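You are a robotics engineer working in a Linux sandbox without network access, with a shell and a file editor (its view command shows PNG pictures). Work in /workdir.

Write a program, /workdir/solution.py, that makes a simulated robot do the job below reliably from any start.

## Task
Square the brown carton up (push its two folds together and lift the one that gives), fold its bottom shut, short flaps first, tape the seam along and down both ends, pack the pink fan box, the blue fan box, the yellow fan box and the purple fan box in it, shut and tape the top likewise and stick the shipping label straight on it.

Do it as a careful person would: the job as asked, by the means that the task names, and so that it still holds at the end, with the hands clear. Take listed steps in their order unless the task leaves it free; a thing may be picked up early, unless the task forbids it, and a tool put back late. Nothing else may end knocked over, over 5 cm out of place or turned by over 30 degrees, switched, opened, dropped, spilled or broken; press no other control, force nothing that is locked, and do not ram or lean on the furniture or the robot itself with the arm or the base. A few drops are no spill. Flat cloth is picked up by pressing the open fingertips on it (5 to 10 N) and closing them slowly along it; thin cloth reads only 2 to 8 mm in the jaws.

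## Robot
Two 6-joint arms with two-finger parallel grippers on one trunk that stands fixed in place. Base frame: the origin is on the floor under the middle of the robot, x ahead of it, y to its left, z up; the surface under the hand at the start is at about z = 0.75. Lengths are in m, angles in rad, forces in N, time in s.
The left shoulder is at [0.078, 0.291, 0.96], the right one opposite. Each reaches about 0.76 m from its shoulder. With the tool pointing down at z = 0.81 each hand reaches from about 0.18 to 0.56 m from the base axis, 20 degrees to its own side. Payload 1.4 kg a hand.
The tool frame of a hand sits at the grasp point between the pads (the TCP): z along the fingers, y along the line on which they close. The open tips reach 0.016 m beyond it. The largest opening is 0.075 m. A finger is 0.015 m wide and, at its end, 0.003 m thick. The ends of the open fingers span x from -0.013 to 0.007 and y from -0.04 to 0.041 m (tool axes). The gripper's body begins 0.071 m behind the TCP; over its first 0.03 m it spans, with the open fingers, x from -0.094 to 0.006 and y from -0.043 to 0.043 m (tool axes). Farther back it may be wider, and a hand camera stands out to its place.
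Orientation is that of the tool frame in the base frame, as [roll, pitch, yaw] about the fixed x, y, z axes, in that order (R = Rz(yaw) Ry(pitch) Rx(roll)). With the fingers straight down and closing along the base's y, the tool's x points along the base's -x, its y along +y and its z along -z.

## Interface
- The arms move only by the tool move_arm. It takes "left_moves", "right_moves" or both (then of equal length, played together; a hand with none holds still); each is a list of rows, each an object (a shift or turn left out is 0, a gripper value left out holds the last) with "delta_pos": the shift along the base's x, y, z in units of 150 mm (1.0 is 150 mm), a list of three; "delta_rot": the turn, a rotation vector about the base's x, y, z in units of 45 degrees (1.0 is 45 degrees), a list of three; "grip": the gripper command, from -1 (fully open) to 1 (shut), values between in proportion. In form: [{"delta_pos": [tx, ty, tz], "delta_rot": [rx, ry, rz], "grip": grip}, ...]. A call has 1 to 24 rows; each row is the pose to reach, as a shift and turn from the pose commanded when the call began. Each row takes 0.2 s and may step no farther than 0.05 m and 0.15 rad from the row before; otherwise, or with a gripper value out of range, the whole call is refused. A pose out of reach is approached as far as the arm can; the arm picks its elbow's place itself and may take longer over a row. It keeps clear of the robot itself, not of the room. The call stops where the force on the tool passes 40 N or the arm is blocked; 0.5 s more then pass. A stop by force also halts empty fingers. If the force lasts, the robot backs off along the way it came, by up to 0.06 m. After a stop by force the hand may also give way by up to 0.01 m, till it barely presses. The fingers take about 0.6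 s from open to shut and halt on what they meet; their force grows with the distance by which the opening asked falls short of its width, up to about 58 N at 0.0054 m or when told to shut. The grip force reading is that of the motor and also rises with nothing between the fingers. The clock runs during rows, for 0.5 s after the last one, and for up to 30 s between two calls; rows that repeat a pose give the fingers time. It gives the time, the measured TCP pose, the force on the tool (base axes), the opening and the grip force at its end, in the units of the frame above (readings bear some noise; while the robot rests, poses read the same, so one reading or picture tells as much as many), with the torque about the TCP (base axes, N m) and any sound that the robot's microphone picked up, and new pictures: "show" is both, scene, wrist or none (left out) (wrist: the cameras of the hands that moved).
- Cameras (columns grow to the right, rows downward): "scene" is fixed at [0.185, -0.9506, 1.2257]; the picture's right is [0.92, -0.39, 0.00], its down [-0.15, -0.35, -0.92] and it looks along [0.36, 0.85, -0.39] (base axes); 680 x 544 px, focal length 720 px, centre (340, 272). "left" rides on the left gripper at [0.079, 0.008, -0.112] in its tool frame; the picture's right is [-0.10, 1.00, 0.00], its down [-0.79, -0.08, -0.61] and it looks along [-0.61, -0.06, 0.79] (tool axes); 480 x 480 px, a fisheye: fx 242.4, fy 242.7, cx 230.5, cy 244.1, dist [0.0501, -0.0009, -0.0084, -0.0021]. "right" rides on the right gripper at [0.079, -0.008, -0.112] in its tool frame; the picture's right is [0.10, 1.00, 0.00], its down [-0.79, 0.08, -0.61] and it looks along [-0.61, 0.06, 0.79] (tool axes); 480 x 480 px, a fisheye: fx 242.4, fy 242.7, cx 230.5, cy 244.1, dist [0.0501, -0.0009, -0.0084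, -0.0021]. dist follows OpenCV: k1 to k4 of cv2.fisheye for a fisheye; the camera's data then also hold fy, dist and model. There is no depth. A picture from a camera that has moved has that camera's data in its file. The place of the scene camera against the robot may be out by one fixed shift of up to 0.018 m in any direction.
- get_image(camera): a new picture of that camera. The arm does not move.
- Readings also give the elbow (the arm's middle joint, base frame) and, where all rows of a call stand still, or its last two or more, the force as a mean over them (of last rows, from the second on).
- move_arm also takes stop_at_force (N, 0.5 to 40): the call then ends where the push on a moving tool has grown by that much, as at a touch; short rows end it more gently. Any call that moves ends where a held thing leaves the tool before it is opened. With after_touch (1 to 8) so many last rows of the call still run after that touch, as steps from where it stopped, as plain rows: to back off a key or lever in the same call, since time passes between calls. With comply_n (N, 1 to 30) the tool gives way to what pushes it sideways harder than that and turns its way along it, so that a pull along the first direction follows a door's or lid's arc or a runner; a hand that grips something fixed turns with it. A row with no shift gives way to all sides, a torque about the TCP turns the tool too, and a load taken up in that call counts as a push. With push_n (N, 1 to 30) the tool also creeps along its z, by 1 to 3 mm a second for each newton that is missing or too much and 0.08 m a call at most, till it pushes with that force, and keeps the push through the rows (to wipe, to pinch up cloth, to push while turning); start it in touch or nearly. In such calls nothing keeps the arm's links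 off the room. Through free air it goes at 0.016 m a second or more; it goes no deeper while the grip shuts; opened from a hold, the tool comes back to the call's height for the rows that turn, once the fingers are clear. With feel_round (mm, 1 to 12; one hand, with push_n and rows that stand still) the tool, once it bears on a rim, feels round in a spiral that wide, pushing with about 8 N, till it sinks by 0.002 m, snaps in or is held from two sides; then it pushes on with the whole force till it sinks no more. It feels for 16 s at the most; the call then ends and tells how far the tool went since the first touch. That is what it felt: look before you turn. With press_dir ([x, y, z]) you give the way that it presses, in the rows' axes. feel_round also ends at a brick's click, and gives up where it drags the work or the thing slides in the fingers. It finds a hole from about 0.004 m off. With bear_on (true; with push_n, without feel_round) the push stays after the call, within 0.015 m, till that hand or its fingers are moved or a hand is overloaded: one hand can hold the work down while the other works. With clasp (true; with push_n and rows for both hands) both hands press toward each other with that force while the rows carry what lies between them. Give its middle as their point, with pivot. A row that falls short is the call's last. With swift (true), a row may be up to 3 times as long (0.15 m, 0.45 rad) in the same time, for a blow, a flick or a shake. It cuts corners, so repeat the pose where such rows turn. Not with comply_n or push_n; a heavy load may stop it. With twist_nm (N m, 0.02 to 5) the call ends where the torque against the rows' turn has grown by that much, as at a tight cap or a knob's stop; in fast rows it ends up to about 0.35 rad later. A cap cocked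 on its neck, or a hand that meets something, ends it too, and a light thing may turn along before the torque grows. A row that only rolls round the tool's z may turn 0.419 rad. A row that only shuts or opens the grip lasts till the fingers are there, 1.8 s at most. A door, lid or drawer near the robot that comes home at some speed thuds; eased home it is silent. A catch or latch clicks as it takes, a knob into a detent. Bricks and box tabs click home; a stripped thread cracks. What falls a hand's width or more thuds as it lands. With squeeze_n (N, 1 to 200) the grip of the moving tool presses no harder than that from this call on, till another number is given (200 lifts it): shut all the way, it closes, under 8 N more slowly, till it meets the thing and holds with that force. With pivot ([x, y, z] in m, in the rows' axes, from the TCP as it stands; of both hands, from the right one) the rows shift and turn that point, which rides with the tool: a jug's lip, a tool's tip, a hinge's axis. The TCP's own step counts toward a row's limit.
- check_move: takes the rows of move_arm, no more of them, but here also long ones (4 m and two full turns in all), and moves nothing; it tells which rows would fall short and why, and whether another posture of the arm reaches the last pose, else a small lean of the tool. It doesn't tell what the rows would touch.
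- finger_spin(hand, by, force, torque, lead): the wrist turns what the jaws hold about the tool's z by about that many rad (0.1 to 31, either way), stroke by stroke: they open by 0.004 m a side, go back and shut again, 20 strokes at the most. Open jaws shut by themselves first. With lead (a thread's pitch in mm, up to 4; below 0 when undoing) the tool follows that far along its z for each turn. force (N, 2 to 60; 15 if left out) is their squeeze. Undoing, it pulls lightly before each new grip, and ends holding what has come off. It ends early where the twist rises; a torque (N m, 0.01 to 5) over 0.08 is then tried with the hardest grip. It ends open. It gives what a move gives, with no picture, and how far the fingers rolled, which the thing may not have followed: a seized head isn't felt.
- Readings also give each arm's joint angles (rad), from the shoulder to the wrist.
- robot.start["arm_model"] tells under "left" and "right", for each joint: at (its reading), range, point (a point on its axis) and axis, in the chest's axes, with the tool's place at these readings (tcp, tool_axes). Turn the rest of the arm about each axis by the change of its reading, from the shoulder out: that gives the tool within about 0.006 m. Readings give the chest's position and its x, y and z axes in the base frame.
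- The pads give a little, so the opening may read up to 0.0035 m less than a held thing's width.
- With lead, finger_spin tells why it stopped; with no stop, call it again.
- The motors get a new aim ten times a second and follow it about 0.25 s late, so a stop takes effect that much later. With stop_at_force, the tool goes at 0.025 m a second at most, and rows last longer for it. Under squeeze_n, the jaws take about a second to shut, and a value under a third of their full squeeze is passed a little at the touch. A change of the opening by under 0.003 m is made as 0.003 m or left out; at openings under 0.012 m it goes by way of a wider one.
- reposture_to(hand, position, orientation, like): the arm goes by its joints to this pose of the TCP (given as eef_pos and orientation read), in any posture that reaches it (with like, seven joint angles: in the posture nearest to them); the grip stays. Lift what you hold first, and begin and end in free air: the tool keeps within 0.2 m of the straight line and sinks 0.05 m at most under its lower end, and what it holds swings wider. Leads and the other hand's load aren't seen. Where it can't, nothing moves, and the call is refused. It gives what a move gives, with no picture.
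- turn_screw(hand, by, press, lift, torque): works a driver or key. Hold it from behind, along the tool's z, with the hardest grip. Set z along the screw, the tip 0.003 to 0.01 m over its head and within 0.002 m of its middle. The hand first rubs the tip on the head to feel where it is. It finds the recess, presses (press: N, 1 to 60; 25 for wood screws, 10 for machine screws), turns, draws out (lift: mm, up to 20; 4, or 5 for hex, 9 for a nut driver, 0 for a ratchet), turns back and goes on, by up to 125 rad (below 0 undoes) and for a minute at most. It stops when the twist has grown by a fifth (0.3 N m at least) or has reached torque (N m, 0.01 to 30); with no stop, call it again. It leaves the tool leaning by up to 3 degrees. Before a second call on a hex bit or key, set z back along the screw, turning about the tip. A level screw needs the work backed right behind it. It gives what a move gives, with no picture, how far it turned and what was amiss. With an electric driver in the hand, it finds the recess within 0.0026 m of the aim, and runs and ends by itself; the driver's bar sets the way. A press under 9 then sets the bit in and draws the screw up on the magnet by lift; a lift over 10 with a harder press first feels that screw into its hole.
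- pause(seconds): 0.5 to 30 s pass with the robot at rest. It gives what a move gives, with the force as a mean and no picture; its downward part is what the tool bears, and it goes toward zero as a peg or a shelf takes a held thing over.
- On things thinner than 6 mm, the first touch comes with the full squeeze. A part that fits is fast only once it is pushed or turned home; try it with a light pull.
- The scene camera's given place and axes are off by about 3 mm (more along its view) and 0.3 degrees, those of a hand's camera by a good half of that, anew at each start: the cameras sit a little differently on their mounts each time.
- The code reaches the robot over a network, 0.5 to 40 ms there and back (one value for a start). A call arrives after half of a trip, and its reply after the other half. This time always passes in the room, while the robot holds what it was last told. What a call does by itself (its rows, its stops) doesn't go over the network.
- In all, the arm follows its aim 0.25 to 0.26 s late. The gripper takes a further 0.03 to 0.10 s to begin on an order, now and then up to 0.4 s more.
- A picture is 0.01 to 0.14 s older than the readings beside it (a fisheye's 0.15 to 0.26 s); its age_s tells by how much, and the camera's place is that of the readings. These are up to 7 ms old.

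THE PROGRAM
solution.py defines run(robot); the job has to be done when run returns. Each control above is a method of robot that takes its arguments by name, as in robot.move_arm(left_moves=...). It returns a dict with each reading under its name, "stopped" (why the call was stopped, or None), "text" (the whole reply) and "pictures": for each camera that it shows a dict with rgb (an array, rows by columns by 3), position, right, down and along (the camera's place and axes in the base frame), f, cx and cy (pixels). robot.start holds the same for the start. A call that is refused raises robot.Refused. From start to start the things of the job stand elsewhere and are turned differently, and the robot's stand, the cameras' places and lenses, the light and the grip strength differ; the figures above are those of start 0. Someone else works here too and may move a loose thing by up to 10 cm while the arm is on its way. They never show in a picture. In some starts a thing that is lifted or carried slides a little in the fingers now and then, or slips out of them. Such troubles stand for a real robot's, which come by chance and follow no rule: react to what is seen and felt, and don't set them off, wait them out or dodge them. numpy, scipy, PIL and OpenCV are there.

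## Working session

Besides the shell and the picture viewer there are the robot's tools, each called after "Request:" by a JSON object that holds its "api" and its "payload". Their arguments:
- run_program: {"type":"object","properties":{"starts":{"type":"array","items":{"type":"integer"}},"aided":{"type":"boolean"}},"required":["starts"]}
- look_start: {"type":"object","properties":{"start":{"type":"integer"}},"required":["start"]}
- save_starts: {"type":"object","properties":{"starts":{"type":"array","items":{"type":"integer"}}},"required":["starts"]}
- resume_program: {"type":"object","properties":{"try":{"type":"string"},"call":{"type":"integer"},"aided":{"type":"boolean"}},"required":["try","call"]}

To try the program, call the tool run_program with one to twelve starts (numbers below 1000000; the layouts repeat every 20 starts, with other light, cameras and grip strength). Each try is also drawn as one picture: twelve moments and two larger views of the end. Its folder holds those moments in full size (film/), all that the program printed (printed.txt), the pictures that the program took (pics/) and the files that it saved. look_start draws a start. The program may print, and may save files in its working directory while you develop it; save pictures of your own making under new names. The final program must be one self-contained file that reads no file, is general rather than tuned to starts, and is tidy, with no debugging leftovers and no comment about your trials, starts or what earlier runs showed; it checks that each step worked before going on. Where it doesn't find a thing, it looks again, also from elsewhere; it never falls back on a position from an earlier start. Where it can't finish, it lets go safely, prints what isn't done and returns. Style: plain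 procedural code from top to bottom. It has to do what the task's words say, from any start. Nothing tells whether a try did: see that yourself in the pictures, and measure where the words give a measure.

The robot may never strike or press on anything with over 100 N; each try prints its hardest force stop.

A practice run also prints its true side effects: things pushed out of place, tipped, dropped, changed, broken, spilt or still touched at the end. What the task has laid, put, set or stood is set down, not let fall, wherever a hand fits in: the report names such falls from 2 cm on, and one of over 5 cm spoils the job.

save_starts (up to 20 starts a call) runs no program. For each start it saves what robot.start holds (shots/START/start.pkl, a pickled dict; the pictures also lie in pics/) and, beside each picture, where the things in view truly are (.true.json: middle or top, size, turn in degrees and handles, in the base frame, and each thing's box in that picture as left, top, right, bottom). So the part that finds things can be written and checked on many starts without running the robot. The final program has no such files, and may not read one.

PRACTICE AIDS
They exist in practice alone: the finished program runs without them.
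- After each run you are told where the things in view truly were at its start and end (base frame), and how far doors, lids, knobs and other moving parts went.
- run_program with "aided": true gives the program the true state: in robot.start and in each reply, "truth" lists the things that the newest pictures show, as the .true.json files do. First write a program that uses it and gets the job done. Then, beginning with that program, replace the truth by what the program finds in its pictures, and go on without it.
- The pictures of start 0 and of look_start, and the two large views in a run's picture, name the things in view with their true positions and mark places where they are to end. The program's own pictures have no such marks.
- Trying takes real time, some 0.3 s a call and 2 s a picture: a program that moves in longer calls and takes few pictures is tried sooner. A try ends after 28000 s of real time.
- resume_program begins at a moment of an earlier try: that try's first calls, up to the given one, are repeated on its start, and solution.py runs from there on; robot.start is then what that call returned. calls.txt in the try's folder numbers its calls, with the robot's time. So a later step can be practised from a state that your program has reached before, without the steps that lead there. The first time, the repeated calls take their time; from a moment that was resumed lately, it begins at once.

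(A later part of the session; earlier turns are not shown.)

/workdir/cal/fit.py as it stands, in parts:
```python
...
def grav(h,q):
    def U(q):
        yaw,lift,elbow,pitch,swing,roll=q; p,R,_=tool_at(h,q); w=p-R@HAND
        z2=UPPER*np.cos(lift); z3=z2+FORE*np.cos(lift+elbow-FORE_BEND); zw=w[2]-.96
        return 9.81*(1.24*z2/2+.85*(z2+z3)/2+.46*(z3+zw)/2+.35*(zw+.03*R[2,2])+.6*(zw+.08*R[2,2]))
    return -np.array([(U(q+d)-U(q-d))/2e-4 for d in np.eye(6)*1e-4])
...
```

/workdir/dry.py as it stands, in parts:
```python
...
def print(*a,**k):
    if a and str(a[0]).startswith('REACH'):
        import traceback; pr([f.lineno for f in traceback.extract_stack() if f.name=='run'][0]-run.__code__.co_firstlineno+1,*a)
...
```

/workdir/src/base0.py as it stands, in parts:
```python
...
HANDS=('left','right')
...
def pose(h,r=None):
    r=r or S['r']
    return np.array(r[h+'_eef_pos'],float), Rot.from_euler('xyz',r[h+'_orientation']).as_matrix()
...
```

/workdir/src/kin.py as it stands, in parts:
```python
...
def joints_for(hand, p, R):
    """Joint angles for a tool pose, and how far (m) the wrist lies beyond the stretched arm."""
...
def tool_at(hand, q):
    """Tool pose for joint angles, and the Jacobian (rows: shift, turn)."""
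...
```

```bash
cd /workdir; for f in exp/e2.py exp/e5.py exp/e8.py exp/e12.py exp/e13.py; do echo "#### $f"; cat $f; done
```

```text
#### exp/e2.py
def run(robot):
    init(robot)
    W,C=cframe([.376,-.057],-81)
    RL=C@Rx(-30)@Ry(-15)@DOWN; RR=C@Rx(30)@Ry(-15)@DOWN
    go(left=tip(W(0,.135,.05),RL),right=tip(W(0,-.31,.05),RR),grip={'left':.95,'right':.95})
    go(left=tip(W(0,.135,-.006),RL),right=tip(W(0,-.31,-.006),RR),step=.01); st(); print(tips())
    z0=tips()[5]-.75
    pic('scene')
    for h in (.003,.005,.007,.009):
        go(left=tip(W(0,.115,-.003),RL),right=tip(W(0,-.31,z0+h),RR),step=.01)
        go(right=tip(W(0,-.28,z0+h),RR),step=.01); print('h',tips()[5]-z0-.75)
        a,b=pose('left'),pose('right')
        for f in (5,10,18,26,0):
            if f==10: b=(b[0]+[0,0,.01],b[1])
            go(left=pressing('left',a,C@[0,-f,-2]),right=pressing('right',b,C@[0,f,0]),step=.02,hold=3)
            print(f,ang('right wall'),ang('back wall'),tips(),S['r']['right_force'])
            if ang('back wall')<174: tr(); dump(); return
    tr(); dump()
#### exp/e5.py
def run(robot):
    resume(robot,'008_start7')
    W,C=cframe([.361,-.046],-80)
    pic('scene'); pic('left'); pic('right')
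    def arc(a,r,lean,psi=75): A=np.radians(a); return tip(W(0,-.12-r*np.cos(A),.003+r*np.sin(A)),C@Ry(psi-90)@Rx(lean)@DOWN)
    go(right=arc(85,.088,45,60),step=.01); cp()
    go(right=arc(65,.088,55,60),step=.01); cp()
    def L(c,C,psi,gap=0): return tip(c+C@([0,.122+gap,0]+Ry(psi-90)@[-.02,0,-.045]),C@Ry(psi-90)@Rx(-26)@DOWN)
    def Rr(c,C,psi): return tip(c+C@[0,-.122,0],C@Ry(psi-90)@Rx(38)@DOWN)
    c=W(0,0,.085)
    go(left=[(S['cmd']['left'][0]+C@[0,.012,0],None),L(c,C,35,.012),L(c,C,35)],step=.02); cp()
    def clasp(c,C,psi,f): return dict(left=pressing('left',L(c,C,psi),C@[0,-f,.5],c+C@[0,.122,0]),right=pressing('right',Rr(c,C,60+(psi-35)*.55),C@[0,f,.5]))
    go(**clasp(c,C,35,2),step=.01); cp()
    go(**clasp(c,C,35,8),step=.01); cp(); pic('scene');pic('left'); pic('right')
    c2=np.array([.37,-.07,.93]); C2=np.eye(3)
    go(**clasp(c+[0,0,.06],C,35,8),step=.015); cp()
    for psi in (45,65,85,105,125):
        go(**clasp(c2,C2,psi,8),step=.015,turn=.08); cp(psi)
    pic('scene');pic('left'); pic('right')
    go(**clasp(c2-[0,0,.05],C2,125,8),step=.01); cp()
    go(**clasp(c2-[0,0,.05],C2,125,0),step=.01); cp()
    go(left=(S['cmd']['left'][0]+[0,.05,0],None),right=(S['cmd']['right'][0]+[0,-.05,0],None),step=.01); cp()
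    pic('scene'); dump()
#### exp/e8.py
def run(robot):
    resume(robot,'016_start7')
    pic('scene'); pic('left'); pic('right')
    C=Rz(7); c=np.array([.392,-.104,0])
    def F(a,r=.06,dz=0,out=0):
        A=np.radians(a); return {h:tip(c+C@[0,s*(.122+out-r*np.sin(A)),.932+r*np.cos(A)+dz],C@Ry(-25+a*.12)@Rx(-s*max(0,20-a*.15))@DOWN) for h,s in (('left',1),('right',-1))}
    note(robot.pause(seconds=15)); cp()
    go(**F(90)); go(**F(45)); cp('dwell')
    for k in range(3):
        go(**F(66,.045),step=.02);go(**F(100,.045),step=.02); go(**F(150,.045),step=.02); cp()
        go(**F(90)); go(**F(45)); cp('again')
    go(**F(45,dz=.065))
    def G(a,d=.02,dz=0,out=0):
        T={}
        for h,s,y,R,a0 in (('left',-1,.04,C@Ry(-20)@Rz(-90)@Ry(-45)@DOWN,0),('right',1,-.04,C@Ry(-15)@Rx(30)@DOWN,20)):
            A=np.radians(a); B=np.radians(max(a,a0))
            T[h]=tip(c+C@[s*(.092+out-.085*np.sin(A)+d*np.sin(B)),y,.939+.085*np.cos(A)-d*np.cos(B)+dz],R)
        return T
    go(**G(0,dz=.04,out=.015)); go(**G(0,out=.015),step=.02,show='both')
    for a in (10,20,30,45,60,75,90,105):
        go(**G(a),step=.015); cp(a)
        if a>=45 and ang('front bottom flap')<15: break
    pic('scene')
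    go(**G(0,dz=.03),step=.015,show='both'); cp()
    dump()
#### exp/e12.py
def cstand():
    cc,CC=cpose(); yaw=np.degrees(np.arctan2(-CC[0,1],CC[1,1])); return np.array([cc[0],cc[1],0]),Rz(yaw)
def run(robot):
    resume(robot,'019_start7')
    pic('scene'); pic('left'); pic('right')
    def RL(C,lean=45): return C@Rz(-90)@Ry(-lean)@DOWN
    go(left=(None,None),grip={'left':-.5}); c,C=cstand()
    go(left=[(c+C@[.086,.08,1.06],RL(C,55)),(c+C@[-.086,.08,1.06],RL(C,55))]); c,C=cstand()
    go(left=(c+C@[-.086,.08,1.005],RL(C,55)),step=.015); go(left=(None,None),grip={'left':1}); cp('pinch')
    C=Rz(30); c=np.array([.42,-.11,0])
    go(left=(c+C@[-.086,.08,1.003],RL(C,55)),step=.015,turn=.06); cp('moved'); c,C=cstand()
    RI=C@Ry(-15)@Rx(42)@Rz(-90)@DOWN
    travel('right',tip(c+C@[.025,.045,.975],RI),standing_blocks(c,C,.937,0,0,78)); go(right=tip(c+C@[.025,.055,.92],RI),step=.015); cp('iron')
    p0,R0=S['cmd']['left']; hg=c+C@[-.087,0,.937]
    def FL(a): Q=C@Ry(a)@C.T; return hg+Q@(p0-hg),Q@R0
    for a in (5,10,20,30,40):
        go(left=pressing('left',FL(a),[0,0,-3],hg+C@[0,.08,0])); cp(a); print((C.T@S['r']['left_moment'])[1])
    go(right=tip(c+C@[.04,.02,.96],RI),step=.02); travel('right',tip(c+C@[-.09,-.06,1.03],C@Ry(-40)@DOWN),standing_blocks(c,C,.937,40,0,85)); cp()
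    go(left=pressing('left',FL(55),[0,0,-3],hg+C@[0,.08,0])); cp(55); c,C=cstand()
    def G(a,s,y,R,r=.06):
        A=np.radians(a); return tip(c+C@[s*(.089-r*np.sin(A)),y,.939+r*np.cos(A)],R)
    RR=C@Ry(-35)@DOWN
    travel('right',G(30,-1,-.05,RR),standing_blocks(c,C,.937,55,0,88)); go(right=G(58,-1,-.05,RR),step=.015); cp('on')
    go(left=(None,None),grip={'left':.4}); p,R=pose('left'); go(left=(p-R[:,2]*.06,R)); cp('off')
    for a in (70,90):
        go(right=pressing('right',G(a,-1,-.05,RR),[0,0,-4]),step=.015); cp(a)
    go(right=pressing('right',G(90,-1,-.05,RR),[0,0,-10]),step=.015); cp(a); c,C=cstand()
    hg=c+C@[.089,0,.937]
    def GL(a,dz=0,r=.053):
        R=RL(C,55); A=np.radians(a)
        return tip(hg+C@[-r*np.sin(A)-.038,.08,r*np.cos(A)+dz],R)
    travel('left',GL(-20,.06),standing_blocks(c,C,.937,90,0,90),grip={'left':-1}); go(left=GL(-20),step=.02)
    for a in (10,25,45,60,75,90):
        A=np.radians(a)
        go(left=pressing('left',GL(a),C@[-3*np.cos(A),0,-3*np.sin(A)]),step=.015); cp(a)
    go(left=pressing('left',GL(90),[0,0,-10]),step=.015); cp(a)
    go(right=G(40,-1,-.08,RR,.12),show='both'); cp(); pic('left')
    dump()
#### exp/e13.py
def run(robot):
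    resume(robot,'022_start7'); S['cmd']['left']=pose('left')
    pic('scene'); pic('left'); pic('right')
    def RL(C,lean=45): return C@Rz(-90)@Ry(-lean)@DOWN
    c,C=cstand(); hg=c+C@[.087,0,.937]
    def GL(a,roll,w,r=.064,lean=50):
        R=C@Ry(-roll)@C.T@RL(C,lean); A=np.radians(a)
        return tip(hg+C@[-r*np.sin(A),.085,r*np.cos(A)]-R[:,1]*w/2,R)
    def push(a,roll,w,f,lean=50):
        A=np.radians(a); T=GL(a,roll,w,.058,lean); return pressing('left',T,C@[-f*np.cos(A),0,-f*np.sin(A)],T[0]+T[1]@[0,w/2,.016])
    go(left=GL(0,0,0),step=.02,grip={'left':0}); go(left=(None,None),grip={'left':1}); cp()
    go(left=[GL(a,a,0) for a in (15,30,45,55,65)]); cp()
    note(robot.pause(seconds=10))
    for w,roll in ((.02,40),(.04,25),(.06,12),(.075,0)):
        go(left=push(55,roll,w,3),grip={'left':1-2*w/.075}); cp(w)
    for k in range(8):
        p,R=pose('left'); t=C.T@(p+R@[0,.0375,.016]-hg); a=np.degrees(np.arctan2(-t[0],t[2])); print('a',a,np.hypot(t[0],t[2]))
        if a>83: break
        go(left=push(min(90,a+12),0,.075,5,40),step=.015); cp()
    go(left=push(90,0,.075,12,35),step=.015); cp(a)
    p,R=pose('right'); go(right=[(p,R),(p+C@[-.03,-.05,.08],R)],show='both'); cp(); pic('left'); st()
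    travel('right',(np.array([.45,-.48,.90]),Ry(-15)@DOWN),standing_blocks(c,C,.937,90,90,90),grip={'right':-1},show='wrist'); print(gunT()); cp()
    dump()
```

```bash
cd /workdir; for f in exp/e14.py exp/e16.py exp/e20.py exp/e21.py exp/e22.py cal/match.py cal/ba.py cal/fit.py; do echo "#### $f"; cat $f; done
```

```text
#### exp/e14.py
def run(robot):
    resume(robot,'024_start7')
    pic('scene'); pic('left'); pic('right')
    c,C=cstand(); B=standing_blocks(c,C,.937,90,90,90)+[block([.72,-.3,.79],np.eye(3),[.16,.13,.08])]
    p,R=pose('left'); go(left=pressing('left',(p,C@Ry(-6)@C.T@R),[0,0,-12])); cp()
    G=Rz(-12); o=np.array([.463,-.478,.779])-G@[-.235,.034,0]
    pg=np.array([-.19,.034,-.003]); Rg=Ry(-15)@DOWN
    go(right=[(o+G@pg+[0,0,.05],G@Rg),(o+G@pg,G@Rg)],step=.02); go(right=(None,None),grip={'right':1})
    G=Rz(55); o=np.array([.42,-.50,.779])-G@[-.19,.034,0]
    def carry(o,G,f=[0,0,0]): return pressing('right',pressing('right',(o+G@pg,G@Rg),[0,0,4.3],o+G@[-.12,.05,0]),f,o)
    go(right=[(S['cmd']['right'][0]+[0,0,.03],None),carry(o+[0,0,.015],G),(o+G@pg,G@Rg)],step=.02)
    go(right=(None,None),grip={'right':-1}); go(right=(o+G@pg+[0,0,.1],None),show='wrist'); g=gunT(); print(g)
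    G=Rz(g['yaw']); o=np.array(g['handles'][0])-G@[-.235,.034,0]
    pg=np.array([-.185,.034,-.005]); Rg=Ry(-20)@Rz(180)@DOWN
    travel('right',(o+G@pg+[0,0,.06],G@Rg),B+gun_blocks(o,G),show='wrist')
    go(right=(o+G@pg,G@Rg),step=.015); go(right=(None,None),grip={'right':1},show='both'); st('',['right'])
    S['load']['right']=gun_load(pg,Rg)
    go(right=carry(o+[0,0,.05],G),step=.015,show='wrist')
    yaw=np.degrees(np.arctan2(C[1,0],C[0,0]))
    travel('right',carry(c+C@[0,-.16,.89],Gf(85,yaw-90)),B,step=.025,show='both'); st('',['right']); print(gunT()); pic('left')
    p,R=pose('right'); print(C.T@(p-R@Rg.T@pg-c))
    dump()
#### exp/e16.py
def run(robot):
    resume(robot,'026_start7')
    c,C=np.array([.403,-.116,0]),Rz(26)
    pg=np.array([-.185,.034,-.005]); Rg=Ry(-20)@Rz(180)@DOWN
    yaw=np.degrees(np.arctan2(C[1,0],C[0,0]))
    def carry(y,z,al,f=[0,0,0]):
        o=c+C@[0,y,z]; G=Gf(al,yaw-90)
        return pressing('right',pressing('right',(o+G@pg,G@Rg),[0,0,4.3],o+G@[-.12,.05,0]),C@np.array(f,float),o)
    def rep(tag):
        p,R=pose('right'); G=R@Rg.T; X=C.T@G[:,0]
        cp(tag); print('   roller',I(C.T@(p-G@pg-c),1000),'al %.0f'%np.degrees(np.arctan2(-X[2],-X[1])),'F',(C.T@S['r']['right_force']).round(1),tape())
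    go(right=carry(-.137,.98,80,[0,0,1]),step=.005,show='both'); rep('above')
    go(right=carry(-.11,.98,75,[0,1,1]),step=.005,show='both'); rep('over')
    go(right=carry(-.11,.951,70,[0,1,-6]),step=.005,show='both'); rep('down')
    go(right=carry(-.07,.951,65,[0,2,-7]),step=.005,show='both'); rep('top')
    go(right=carry(-.04,.951,65,[0,2,-7]),step=.005,show='both'); rep('top')
    pic('left')
    dump()
#### exp/e20.py
def run(robot):
    resume(robot,'027_start7')
    c,C=np.array([.405,-.116,0]),Rz(26)
    pg=np.array([-.185,.034,-.005]); Rg=Ry(-20)@Rz(180)@DOWN
    S['load']['right']=gun_load(pg,Rg)
    yaw=np.degrees(np.arctan2(C[1,0],C[0,0]))
    def carry(y,z,al,f=[0,0,0]):
        o=c+C@[0,y,z]; G=Gf(al,yaw-90)
        return pressing('right',pressing('right',(o+G@pg,G@Rg),[0,0,4.3],o+G@[-.12,.05,0]),C@np.array(f,float),o)
    def rep(tag):
        p,R=pose('right'); G=R@Rg.T; X=C.T@G[:,0]
        T=TT(); print(tag,'carton',I(C.T@(T['inside']['top']-c),1000) if 'inside' in T else '','roller',I(C.T@(p-G@pg-c),1000),'al %.0f'%np.degrees(np.arctan2(-X[2],-X[1])),'F',(C.T@S['r']['right_force']).round(1),tape(),S['r'].get('sound')); pic('left')
    p,R=pose('left'); B=standing_blocks(c,C,.937,90,90,90)
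    go(left=(p,R)); go(left=(p+C@[0,.04,.03],R))
    L=tip(c+C@[.065,.09,.96],C@Rz(-120)@Ry(-58)@Rz(45)@DOWN)
    travel('left',L,B+[block([.5,.2,.77],np.eye(3),[.5,.5,.05])],show='both',grip={'left':.95})
    go(left=pressing('left',(L[0]-[0,0,.021],L[1]),[0,0,-9]),step=.015); rep('held')
    go(right=carry(.10,.951,50,[0,1,-7]),step=.01,show='both'); rep('top')
    go(right=[carry(.105,.951,45,[0,1,-1]),carry(.145,.951,38,[0,1,0])],step=.01,show='both'); rep('beyond')
    go(right=[carry(.145,.895,35,[0,0,-.5])],step=.01,show='both'); rep('down')
    go(right=[carry(.137,.895,35,[0,-4,0])],step=.01,show='both'); rep('in')
    go(right=[carry(.16,.895,35,[0,0,0])],step=.01,show='both'); rep('out')
    go(right=[carry(.137,.895,35,[0,-4,0]),carry(.137,.89,50,[0,-4,0]),carry(.143,.89,68,[0,-4,0])],step=.01,show='both'); rep('tilt')
    go(right=[carry(.17,.89,60,[0,0,0])],step=.01,show='both'); rep('out')
    go(right=[carry(.17,.95,60,[0,0,0])],step=.01,show='both'); rep('up')
    go(right=[carry(.17,1.02,60,[0,0,0])],step=.01,show='both'); rep('up')
    dump()
#### exp/e21.py
def run(robot):
    resume(robot,'028_start7')
    c,C=np.array([.413,-.126,0]),Rz(26)
    pg=np.array([-.185,.034,-.005]); Rg=Ry(-20)@Rz(180)@DOWN
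    S['load']['right']=gun_load(pg,Rg)
    l=np.array([.702,-.299,.825]); L=Rz(4)
    B=standing_blocks(c,C,.937,90,90,90)+[block(l+L@[.027,0,-.038],L,[.118,.12,.075]),block([.5,.15,.77],np.eye(3),[.4,.45,.04])]
    travel('left',(np.array([.33,.36,1.0]),Ry(-15)@DOWN),B,grip={'left':.95})
    G=Rz(35); o=np.array([.38,-.56,.779])-G@[-.19,.034,0]
    def carry(o,G,f=[0,0,0]): return pressing('right',pressing('right',(o+G@pg,G@Rg),[0,0,4.3],o+G@[-.12,.05,0]),f,o)
    travel('right',carry(o+[0,0,.03],G),B,step=.025)
    go(right=(o+G@pg,G@Rg),step=.01); go(right=(None,None),grip={'right':-1}); S['load']['right']=None
    go(right=(o+G@pg+[0,0,.08],None),show='both')
    def lab(tag):
        t=TT().get('shipping label'); print(tag,t and {k:v for k,v in t.items() if k not in('name','box','size')},'F',S['r']['right_force'],S['r']['right_gripper_width'],S['r'].get('heard'))
    Rl=frame(Rz(45)@Ry(15)@[1,0,0],[0,0,1]); pl=np.array([-.042,-.015,0])
    T=tip(l+L@pl,L@Rl)
    travel('right',(T[0]-L@[.04,.01,0],T[1]),B,grip={'right':.3},show='both')
    go(right=T,step=.01,show='both'); lab('in')
    go(right=(None,None),grip={'right':1},show='both'); lab('shut')
    go(right=(T[0]+L@[-.03,0,.005],None),step=.01,show='both'); lab('pull')
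    go(right=(T[0]+L@[-.09,0,.04],None),step=.01,show='both'); lab('pull')
    l=c+C@[-.025,0,.965]; L=C
    T=tip(l+L@pl,L@Rl)
    S['load']['right']=np.array([np.r_[Rl.T@(np.array([x,y,0])-pl),.015] for x in (0,.05) for y in (-.03,.03)])
    travel('right',T,B,show='both'); lab('over')
    go(right=(T[0]-[0,0,.02],None),step=.005,show='both'); lab('down')
    P=tip(l+L@[.02,.01,0],C@Rz(-90)@Ry(-45)@DOWN)
    travel('left',P,B,show='both')
    go(left=pressing('left',(P[0]-[0,0,.026],P[1]),[0,0,-6]),step=.01,show='both'); lab('pressed')
    go(right=(None,None),grip={'right':.7},show='both'); lab('open')
    go(right=(T[0]-[0,0,.02]-C@[.05,.02,0],None),step=.005,show='both'); lab('out')
    go(left=P,show='both'); lab('up')
    dump()
#### exp/e22.py
def run(robot):
    init(robot); note(robot.start); rng=np.random.default_rng(1)
    B=[block([.6,0,.79],np.eye(3),[.9,1.3,.09]),block([.85,0,.9],np.eye(3),[.4,3,.5]),block([.5,-1,.9],np.eye(3),[1,.66,.3])]
    park={h:tool_at(h,[s*.9 if s>0 else -.6,-.3,2.2,.8,0,0])[:2] for h,s in (('left',1),('right',-1))}
    for h in HANDS: travel(h,park[h],B,show='both')
    for h in HANDS:
        Q=[]
        while len(Q)<45:
            q=rng.uniform(LOW+.12,HIGH-.12); q[0]=rng.uniform(-.7,1.1)*(1 if h=='right' else -1)
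            p,R,_=tool_at(h,q); cam=p+R@CAM[h][0]
            if not(.25<p[0]<.6 and .84<p[2]<1.1 and q[2]>.7) or (R@CAM[h][1])@unit(np.array([.52,-.08,.76])-cam)<.65: continue
            if clearance(h,q,B)[0]>.035: Q.append(q)
        q=joints_for(h,*park[h])[0]
        while Q:
            q=Q.pop(int(np.argmin([np.linalg.norm((x-q)*SWEEP) for x in Q])))
            travel(h,tool_at(h,q)[:2],B); go(**{h:(None,None)},show='wrist')
        travel(h,park[h],B,show='both')
    dump()
#### cal/match.py
import sys
for f in ('base0','kin','cam0','plan','gun0'): exec(open(f'/workdir/src/{f}.py').read())
run=sys.argv[1]
L=pickle.load(open(f'/workdir/runs/{run}/log.pkl','rb'))
V=[]
sift=cv2.SIFT_create(900,contrastThreshold=.02)
mask=np.zeros((480,480),np.uint8); cv2.circle(mask,(235,242),262,255,-1); cv2.fillPoly(mask,[np.array([(150,195),(315,195),(400,290),(400,400),(340,480),(130,480),(55,400),(55,290)])],0)
for i,r in enumerate(L):
    for h,c in r.get('pictures',{}).items():
        if h=='scene': continue
        g=cv2.cvtColor(c['rgb'],cv2.COLOR_RGB2GRAY); k,d=sift.detectAndCompute(g,mask)
        if d is None or len(k)<20: continue
        d=np.sqrt(d/d.sum(1,keepdims=True))
        uv=np.array([x.pt for x in k]); q=np.array(r[h+'_joint angles'])
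        V.append(dict(i=i,h=h,uv=uv,d=d,ray=ray(c,uv),pos=np.array(c['position']),A=cam_axes(c),tool=pose(h,r),q=joints_for(h,*pose(h,r))[0],qr=q))
M=[]
for a in range(len(V)):
    for b in range(a):
        A,B=V[a],V[b]; s=A['d']@B['d'].T
        t=unit(B['pos']-A['pos']+1e-9); n=np.cross(t,A['ray']); n/=np.linalg.norm(n,axis=1,keepdims=True)
        j=s.argmax(1); top=np.sort(s,1)[:,-2:]; dd=np.sqrt(np.maximum(2-2*top,0))
        ok=(dd[:,1]<.78*dd[:,0])&(s.argmax(0)[j]==np.arange(len(j)))&(np.abs((np.cross(t,A['ray'])*B['ray'][j]).sum(1))<.2)
        i=np.nonzero(ok)[0]; j=j[i]
        if len(i)<15: continue
        pa=A['ray'][i]@A['A']; pb=B['ray'][j]@B['A']
        E,inl=cv2.findEssentialMat(pa[:,:2]/pa[:,2:],pb[:,:2]/pb[:,2:],np.eye(3),cv2.RANSAC,.999,.006)
        if inl is None or inl.sum()<14 or inl.mean()<.5: continue
        k=inl.ravel()>0; M.append((a,b,i[k],j[k]))
for v in V: del v['d']
print(run,len(V),len(M),sum(len(m[2]) for m in M))
pickle.dump((V,M),open(f'/workdir/cal/{run}.pkl','wb'))
#### cal/ba.py
import sys
import scipy.sparse as sp
for f in ('base0','kin','cam0','plan','gun0'): exec(open(f'/workdir/src/{f}.py').read())
run=sys.argv[1]
V,M=pickle.load(open(f'/workdir/cal/{run}.pkl','rb')); n=len(V)
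M=[m for m in M if np.linalg.norm(V[m[0]]['pos']-V[m[1]]['pos'])>.03]
ia=np.concatenate([[m[0]]*len(m[2]) for m in M]); ib=np.concatenate([[m[1]]*len(m[2]) for m in M])
a0=np.vstack([V[m[0]]['ray'][m[2]] for m in M]); b0=np.vstack([V[m[1]]['ray'][m[3]] for m in M])
P0=np.array([v['pos'] for v in V]); P=P0.copy(); D=np.tile(np.eye(3),(n,1,1))
for it,sc in enumerate([.05,.03,.02,.01,.01,.005,.005,.003]+[.002]*10):
    a=np.einsum('nij,nj->ni',D[ia],a0); b=np.einsum('nij,nj->ni',D[ib],b0); t=P[ib]-P[ia]; l=np.linalg.norm(t,axis=1,keepdims=True); t/=l
    ab=np.cross(a,b); f=(t*ab).sum(1,keepdims=True); nn=np.sqrt((np.cross(t,a)**2+np.cross(t,b)**2).sum(1,keepdims=True))
    r=(f/nn).ravel(); dt=(ab-t*f)/l
    J=np.hstack([-dt,np.cross(a,np.cross(b,t)),dt,np.cross(b,np.cross(t,a))])/nn
    w=1/(1+(r/sc)**2)/sc/3
    cols=np.hstack([ia[:,None]*6+np.arange(6),ib[:,None]*6+np.arange(6)])
    Js=sp.csr_matrix(((J*w[:,None]).ravel(),(np.repeat(np.arange(len(r)),12),cols.ravel())),(len(r),6*n))
    x=np.hstack([P-P0,Rot.from_matrix(D).as_rotvec()]).ravel(); pw=np.tile([1/.02]*3+[1/.08]*3,n)**2
    H=(Js.T@Js).toarray()+np.diag(pw); d=-np.linalg.solve(H,Js.T@(r*w)+pw*x).reshape(n,6)
    P+=d[:,:3]; D=Rot.from_rotvec(d[:,3:]).as_matrix()@D
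print(run,'median px',np.median(np.abs(r))*242,'inl',(np.abs(r)<.004).mean())
cnt=np.bincount(np.r_[ia,ib],np.tile(np.abs(r)<.004,2),n)
out=[]
for k,v in enumerate(V):
    p,R=v['tool']; e=P[k]+D[k]@(p-v['pos'])-p
    out.append(dict(h=v['h'],q=v['q'],qr=v['qr'],e=e,rot=vr(D[k]),cnt=cnt[k],i=v['i'],tool=v['tool'],P=P[k],D=D[k]))
    if len(sys.argv)>2 and k%4==0: print(v['h'][0],int(cnt[k]),'q',I(v['q'],57.3),'e',I(e,1000),'tool e',I(R.T@e,1000),'rot tool',(R.T@vr(D[k])*57.3).round(1))
pickle.dump(out,open(f'/workdir/cal/{run}_e.pkl','wb'))
#### cal/fit.py
import sys
for f in ('base0','kin','cam0','plan','gun0'): exec(open(f'/workdir/src/{f}.py').read())
np.set_printoptions(precision=2)
def grav(h,q):
    def U(q):
        yaw,lift,elbow,pitch,swing,roll=q; p,R,_=tool_at(h,q); w=p-R@HAND
        z2=UPPER*np.cos(lift); z3=z2+FORE*np.cos(lift+elbow-FORE_BEND); zw=w[2]-.96
        return 9.81*(1.24*z2/2+.85*(z2+z3)/2+.46*(z3+zw)/2+.35*(zw+.03*R[2,2])+.6*(zw+.08*R[2,2]))
    return -np.array([(U(q+d)-U(q-d))/2e-4 for d in np.eye(6)*1e-4])
def skew(v): return np.cross(np.eye(3),v)
for run in sys.argv[1:]:
  E=pickle.load(open(f'/workdir/cal/{run}_e.pkl','rb'))
  last={}
  for e in E:
    e['dir']=np.sign(e['q']-last.get(e['h'],e['q'])); last[e['h']]=e['q']; e['tau']=grav(e['h'],e['q'])
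  E=[e for e in E if e['cnt']>900]
  W=np.array([1000]*3+[57.3*4]*3)
  for terms in (['off'],['off','tau'],['off','tau','sgn'],['off','tau','sgn','dir'],['off','tau','sgn','gain']):
    A=[];y=[]
    for e in E:
        p,R,J=tool_at(e['h'],e['q']); k=e['h']=='right'
        blocks={'off':J,'tau':J*e['tau'],'sgn':J*np.tanh(e['tau']/.2),'dir':J*e['dir'],'gain':J*e['q']}
        mount=np.block([[R,-skew(-R@CAM[e['h']][0])@R],[np.zeros((3,3)),R]])
        own=np.hstack([mount]+[blocks[t] for t in terms])
        gauge=np.block([[np.eye(3),-skew(p-[.4,0,.9]),(p-[.4,0,.9])[:,None]],[np.zeros((3,3)),np.eye(3),np.zeros((3,1))]])
        A.append(np.hstack([gauge,own*(not k),own*k])*W[:,None]); y.append(np.r_[e['e'],e['rot']]*W)
    A=np.vstack(A); y=np.concatenate(y); pr=np.r_[[1/.05]*7,np.tile([1/.002]*3+[1/.003]*3+[1/.02]*6*len(terms),2)]*.5
    x=np.linalg.solve(A.T@A+np.diag(pr**2),A.T@y); r=(y-A@x).reshape(-1,6)
    print(run,terms,'rms mm %.2f deg %.2f'%(np.sqrt((r[:,:3]**2).sum(1).mean()),np.sqrt((r[:,3:]**2).sum(1).mean())/4),'raw %.1f %.1f'%(np.sqrt((y.reshape(-1,6)[:,:3]**2).sum(1).mean()),np.sqrt((y.reshape(-1,6)[:,3:]**2).sum(1).mean())/4))
    if len(terms)==3:
        X=x[7:].reshape(2,-1,6)
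        print('  gauge',x[:7]*1000)
        for k,t in enumerate(['mount']+terms): print('  ',t,X[0,k]*1000,X[1,k]*1000)
```

View /workdir/start0/pics/000_scene.png

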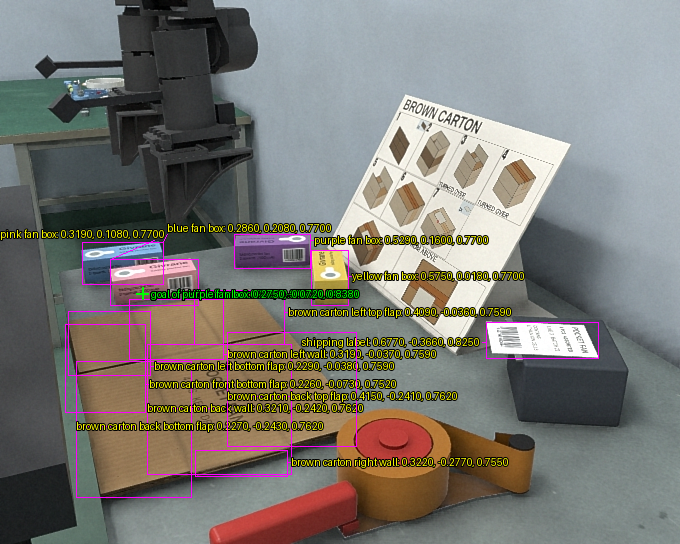

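```bash
cd /workdir; cat > cal/track.py <<'EOF'
import sys
for f in ('base0','kin','cam0','plan','gun0'): exec(open(f'/workdir/src/{f}.py').read())
np.set_printoptions(precision=2)
exec(open('cal/fit.py').read().split('def skew')[0].split("np.set_printoptions(precision=2)")[1])
for run in sys.argv[1:]:
    L=pickle.load(open(f'/workdir/runs/{run}/log.pkl','rb'))
    for h in HANDS:
        E=[];D=[];T=[];last=None;d=None;Q=[];QR=[];FT=[]
        for r in L:
            if 'cmd' not in r: continue
            qc=joints_for(h,*r['cmd'][h])[0]; q=joints_for(h,*pose(h,r))[0]
            if last is not None and np.abs(qc-last).max()>1e-6: d=qc-last
            last=qc
            if h in r.get('pictures',{}) and d is not None:
                E.append(q-qc); D.append(np.tanh(d/.05)); T.append(grav(h,q)); Q.append(q); QR.append(r[h+'_joint angles']); FT.append(tool_at(h,q)[2].T@np.r_[r[h+'_force'],r[h+'_moment']])
        E,D,T,FT=map(np.array,(E,D,T,FT)); out=[]
        for j in range(6):
            A=np.c_[np.ones(len(E)),D[:,j],T[:,j]]; x=np.linalg.lstsq(A,E[:,j],rcond=1e-3)[0]; out.append(np.r_[x,E[:,j].std(),np.median(np.abs(E[:,j]-A@x))]*1000)
        print(run,h,'const,dir,tau,std,res (mrad)'); print(np.array(out).T.round(1)); print('FT/K/E',[(np.polyfit(E[:,j],FT[:,j],1)).round(2).tolist() for j in range(6)])
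print(np.array(Q)[:3],np.array(QR)[:3]); print(L[5]['text'][:1500]); print({k:v for k,v in L[5].items() if k not in('pictures','truth','text','cmd')})
EOF
python3 cal/track.py 035_start7 035_start1
```

```text
035_start7 left const,dir,tau,std,res (mrad)
[[ 2.   1.7 -1.   0.9 -2.4  1.7]
 [-1.1 -3.9 -3.1 -3.6 -4.8 -4.4]
 [ 0.  -0.2  0.2 -0.9 -1.2  0. ]
 [ 5.2  6.2  6.7  6.9  6.6  5.8]
 [ 1.5  3.4  3.3  4.1  1.4  2.6]]
FT/K/E [[1.99, -0.01], [5.05, 0.04], [6.79, 0.05], [1.75, 0.02], [1.73, -0.01], [-0.04, -0.0]]
035_start7 right const,dir,tau,std,res (mrad)
[[-0.5 -2.6  1.7 -0.   0.3 -1.1]
 [-3.3 -3.2 -4.1 -3.6 -5.  -4.3]
 [ 0.   0.1  0.2  0.4 -0.1  0. ]
 [ 4.1  5.1  6.4  6.9  5.4  5.4]
 [ 1.3  2.5  3.1  3.9  1.7  2.3]]
FT/K/E [[-0.64, 0.01], [2.84, -0.01], [-1.03, -0.02], [5.07, -0.0], [1.23, 0.0], [1.38, -0.0]]
035_start1 left const,dir,tau,std,res (mrad)
[[-0.2 -3.4 -5.5  0.5  0.3  0.2]
 [-2.9 -3.9 -5.4 -5.3 -5.2 -3.4]
 [ 0.   0.7  1.3 -2.8  0.   0. ]
 [ 5.2  6.   9.1  9.7  6.3  6.3]
 [ 3.1  2.7  5.7  6.5  2.2  4. ]]
FT/K/E [[8.26, -0.04], [6.95, 0.03], [7.09, 0.02], [-2.38, -0.0], [4.73, -0.0], [0.87, 0.0]]
035_start1 right const,dir,tau,std,res (mrad)
[[ 0.6 -0.1 -4.9  0.3 -1.3  1.9]
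 [-0.6 -2.5 -3.9 -6.6 -1.1 -1.4]
 [-0.  -0.4  1.5  2.2 -0.1 -0. ]
 [ 5.5  7.2  8.7 10.6  4.9  8.1]
 [ 3.1  4.2  4.6  5.5  2.5  4.3]]
FT/K/E [[5.58, -0.04], [3.15, 0.03], [0.77, 0.01], [0.71, 0.01], [-4.15, -0.0], [-0.14, 0.01]]
[[-0.59 -0.29  2.21  0.79 -0.01  0.01]
 [-0.58 -0.27  2.24  0.77  0.8  -0.62]
 [-0.14  0.04  2.3   0.98  1.07 -1.28]] [[-0.59 -0.29  0.    2.21  0.79  1.58  0.01]
 [-0.58 -0.27  0.    2.24  0.76  0.77 -0.62]
 [-0.14  0.04  0.    2.3   0.98  0.5  -1.28]]
t: 11.6
left_eef_pos: [0.3079, 0.3345, 1.097]
left_orientation: [2.021, 0.86, 1.569]
left_force: [0.4, 0.5, 0.1]
left_moment: [0.0, 0.02, 0.0]
left_gripper_width: 0.075
left_gripper_force: 0.1
left_joint angles: [-0.555, -0.906, 0.0, 2.365, 0.56, 0.712, -1.009]
left_elbow: [-0.0999, 0.201, 1.1231]
right_eef_pos: [0.2723, -0.4435, 0.9508]
right_orientation: [-3.14, 0.436, 2.541]
right_force: [0.1, -0.1, 0.4]
right_moment: [-0.01, 0.02, 0.0]
right_gripper_width: 0.075
right_gripper_force: 0.1
right_joint angles: [-0.592, -0.295, 0.0, 2.206, 0.792, 1.576, 0.009]
right_elbow: [0.013, -0.268, 1.213]
left joints allow a turn about the tool's z of: [1.047, -3.316]
chest position: [-0.0, -0.0001, 0.9601]
chest axes: [[1.0, 0.0, 0.0], [0.0, 1.0, 0.0], [0.0, 0.0, 1.0]]
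{'stopped': None, 't': 11.6, 'left_eef_pos': [0.3079, 0.3345, 1.097], 'left_orientation': [2.021, 0.86, 1.569], 'left_force': [0.4, 0.5, 0.1], 'left_moment': [0.0, 0.02, 0.0], 'left_gripper_width': 0.075, 'left_gripper_force': 0.1, 'left_joint angles': [-0.555, -0.906, 0.0, 2.365, 0.56, 0.712, -1.009], 'left_elbow': [-0.0999, 0.201, 1.1231], 'right_eef_pos': [0.2723, -0.4435, 0.9508], 'right_orientation': [-3.14, 0.436, 2.541], 'right_force': [0.1, -0.1, 0.4], 'right_moment': [-0.01, 0.02, 0.0], 'right_gripper_width': 0.075, 'right_gripper_force': 0.1, 'right_joint angles': [-0.592, -0.295, 0.0, 2.206, 0.792, 1.576, 0.009], 'right_elbow': [0.013, -0.268, 1.213], "left joints allow a turn about the tool's z of": [1.047, -3.316], 'chest position': [-0.0, -0.0001, 0.9601], 'chest axes': [[1.0, 0.0, 0.0], [0.0, 1.0, 0.0], [0.0, 0.0, 1.0]]}
```

```bash
cd /workdir; df -h . | tail -1; du -sh runs; for r in 035_start7 035_start1 035_start4 034_start7; do ls -la --time-style=full-iso runs/$r | awk '{print $7,$9}' | tr '\n' ' ' | cut -c1-400; echo; tail -1 runs/$r/calls.txt | cut -c1-150; done; ls -la --time-style=full-iso exp/e22.py exp/e21.py; head -3 runs/034_start7/calls.txt | cut -c1-150; cat lay.py; cat dry.py; cat mont.py; python3 -c "
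import numpy,scipy,cv2,sys;print(numpy.__version__,scipy.__version__,cv2.__version__,sys.version)"
```

```text
/dev/vda        252G  2.3G   79G   3% /
867M	runs
  02:50:47.811068754 . 02:44:36.283085439 .. 00:00:00.000000000 calls.txt 02:50:47.783068755 film 00:00:00.000000000 film.png 02:50:32.379069447 log.pkl 02:50:32.249306247 pics 02:44:36.603644191 printed.txt 02:44:36.289585666 solution.py 

186 282.8 s move_arm
  02:50:49.191068692 . 02:44:36.283085439 .. 00:00:00.000000000 calls.txt 02:50:49.131068695 film 00:00:00.000000000 film.png 02:50:32.887069424 log.pkl 02:50:32.744094327 pics 02:44:35.893660907 printed.txt 02:44:35.504756836 solution.py 

186 280.3 s move_arm
  02:50:43.963068927 . 02:44:36.283085439 .. 00:00:00.000000000 calls.txt 02:50:43.947068928 film 00:00:00.000000000 film.png 02:50:26.183069725 log.pkl 02:50:25.883069739 pics 02:44:34.346324974 printed.txt 02:44:34.022444058 solution.py 

186 281.5 s move_arm
  02:42:58.627089825 . 02:44:36.283085439 .. 00:00:00.000000000 calls.txt 02:42:58.615089825 film 00:00:00.000000000 film.png 02:42:33.823090939 log.pkl 02:42:33.767862272 pics 02:42:33.795090940 printed.txt 02:40:44.608904486 solution.py 

215 425.1 s move_arm
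-rw-r--r-- 1 agent agent 2142 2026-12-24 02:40:26.736770625 +0000 exp/e21.py
-rw-r--r-- 1 agent agent 1006 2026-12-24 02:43:26.962809205 +0000 exp/e22.py
1 2.4 s move_arm
2 4.1 s move_arm
3 4.1 s get_image
import json,glob,numpy as np
def layout(s):
    T={}
    for f in glob.glob(f'/workdir/shots/{s}/pics/*.true.json'):
        j=json.load(open(f))
        for t in (j if isinstance(j,list) else j.get('things',j.get('truth'))): T[t['name']]=t
    return T
if __name__=='__main__':
    import cv2
    W=np.full((4*260,5*300,3),255,np.uint8)
    for s in range(20):
        T=layout(s); ox,oy=s%5*300,s//5*260
        def P(p): return (int(ox+120-p[1]*240),int(oy+250-p[0]*240))
        def box(c,yaw,x0,x1,y0,y1,col):
            a=np.radians(yaw); R=np.array([[np.cos(a),-np.sin(a)],[np.sin(a),np.cos(a)]])
            cv2.polylines(W,[np.array([P(np.array(c[:2])+R@q) for q in ((x0,y0),(x1,y0),(x1,y1),(x0,y1))])],True,col,1)
        box((0,0),0,0,.165,-.43,.43,(0,0,0)); cv2.putText(W,str(s),(ox+5,oy+20),0,.6,(0,0,0))
        cv2.circle(W,P((.45,-.1)),2,(0,160,0),-1)
        for n,t in T.items():
            if n=='brown carton': box(t['centre'],t['yaw']+90,-.135,.135,-.29,.12,(0,100,160))
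            if 'fan box' in n: box(t['centre'],t['yaw'],-.0625,.0625,-.025,.025,(200,0,200))
            if 'label' in n: box(t['centre'],t['yaw'],-.057,.057,-.038,.11,(200,0,0))
            if 'gun' in n: box(t['centre'],t['yaw'],-.16,.16,-.06,.06,(0,0,255))
        print(s,[n[:4] for n in ('pink fan box','blue fan box','yellow fan box','purple fan box','shipping label','red tape gun') if n not in T],end='; ')
    cv2.imwrite('pics/a.png',W)
"""dry.py run call : run solution.py on a mock robot from that logged moment"""
import sys,pickle,os
os.makedirs('/tmp/dry_start0',exist_ok=True); os.chdir('/tmp/dry_start0')
exec(open('/workdir/solution.py').read())
run_,call=sys.argv[1],int(sys.argv[2])
t=[float(l.split()[1]) for l in open(f'/workdir/runs/{run_}/calls.txt') if l.split()[0]==str(call)][0]
log=pickle.load(open(f'/workdir/runs/{run_}/log.pkl','rb'))
r0=[r for r in log if 'cmd' in r and abs(r['t']-t)<.15][0]
class M:
    start=r0
    def move_arm(s,**a):
        r=dict(S['r']); r['stopped']=None
        for h in HANDS:
            if h+'_moves' in a:
                row=a[h+'_moves'][-1]; p,R=S['cmd'][h]
                r[h+'_eef_pos']=list(p+np.array(row['delta_pos'])*.15); r[h+'_orientation']=list(Rot.from_matrix(rv(np.array(row['delta_rot'])*np.pi/4)@R).as_euler('xyz'))
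        return r
    def get_image(s,**a): return S['r']
    def pause(s,**a): return S['r']
import builtins
pr=builtins.print
def print(*a,**k):
    if a and str(a[0]).startswith('REACH'):
        import traceback; pr([f.lineno for f in traceback.extract_stack() if f.name=='run'][0]-run.__code__.co_firstlineno+1,*a)
if len(sys.argv)>3: exec(sys.argv[3])
run(M()); pr('dry ok')
#!/usr/bin/env python3
"""mont.py out cols scale files..."""
import sys
from PIL import Image, ImageDraw
out,cols,sc=sys.argv[1],int(sys.argv[2]),float(sys.argv[3])
ims=[]
for f in sys.argv[4:]:
    crop=None
    if '@' in f: f,c=f.split('@'); crop=tuple(map(int,c.split(',')))
    i=Image.open(f).convert('RGB')
    if crop: i=i.crop(crop)
    i=i.resize((int(i.width*sc),int(i.height*sc)),Image.LANCZOS)
    ImageDraw.Draw(i).text((2,2),f.split('/')[-1],fill=(255,255,0)); ims.append(i)
w=max(i.width for i in ims);h=max(i.height for i in ims)
W=Image.new('RGB',(w*cols,h*((len(ims)+cols-1)//cols)))
for k,i in enumerate(ims): W.paste(i,(w*(k%cols),h*(k//cols)))
W.save('/workdir/pics/'+out+'.png')
2.3.5 1.16.1 4.12.0 3.13.15 (main, Aug  5 2026, 12:25:43) [GCC 15.3.0]
```

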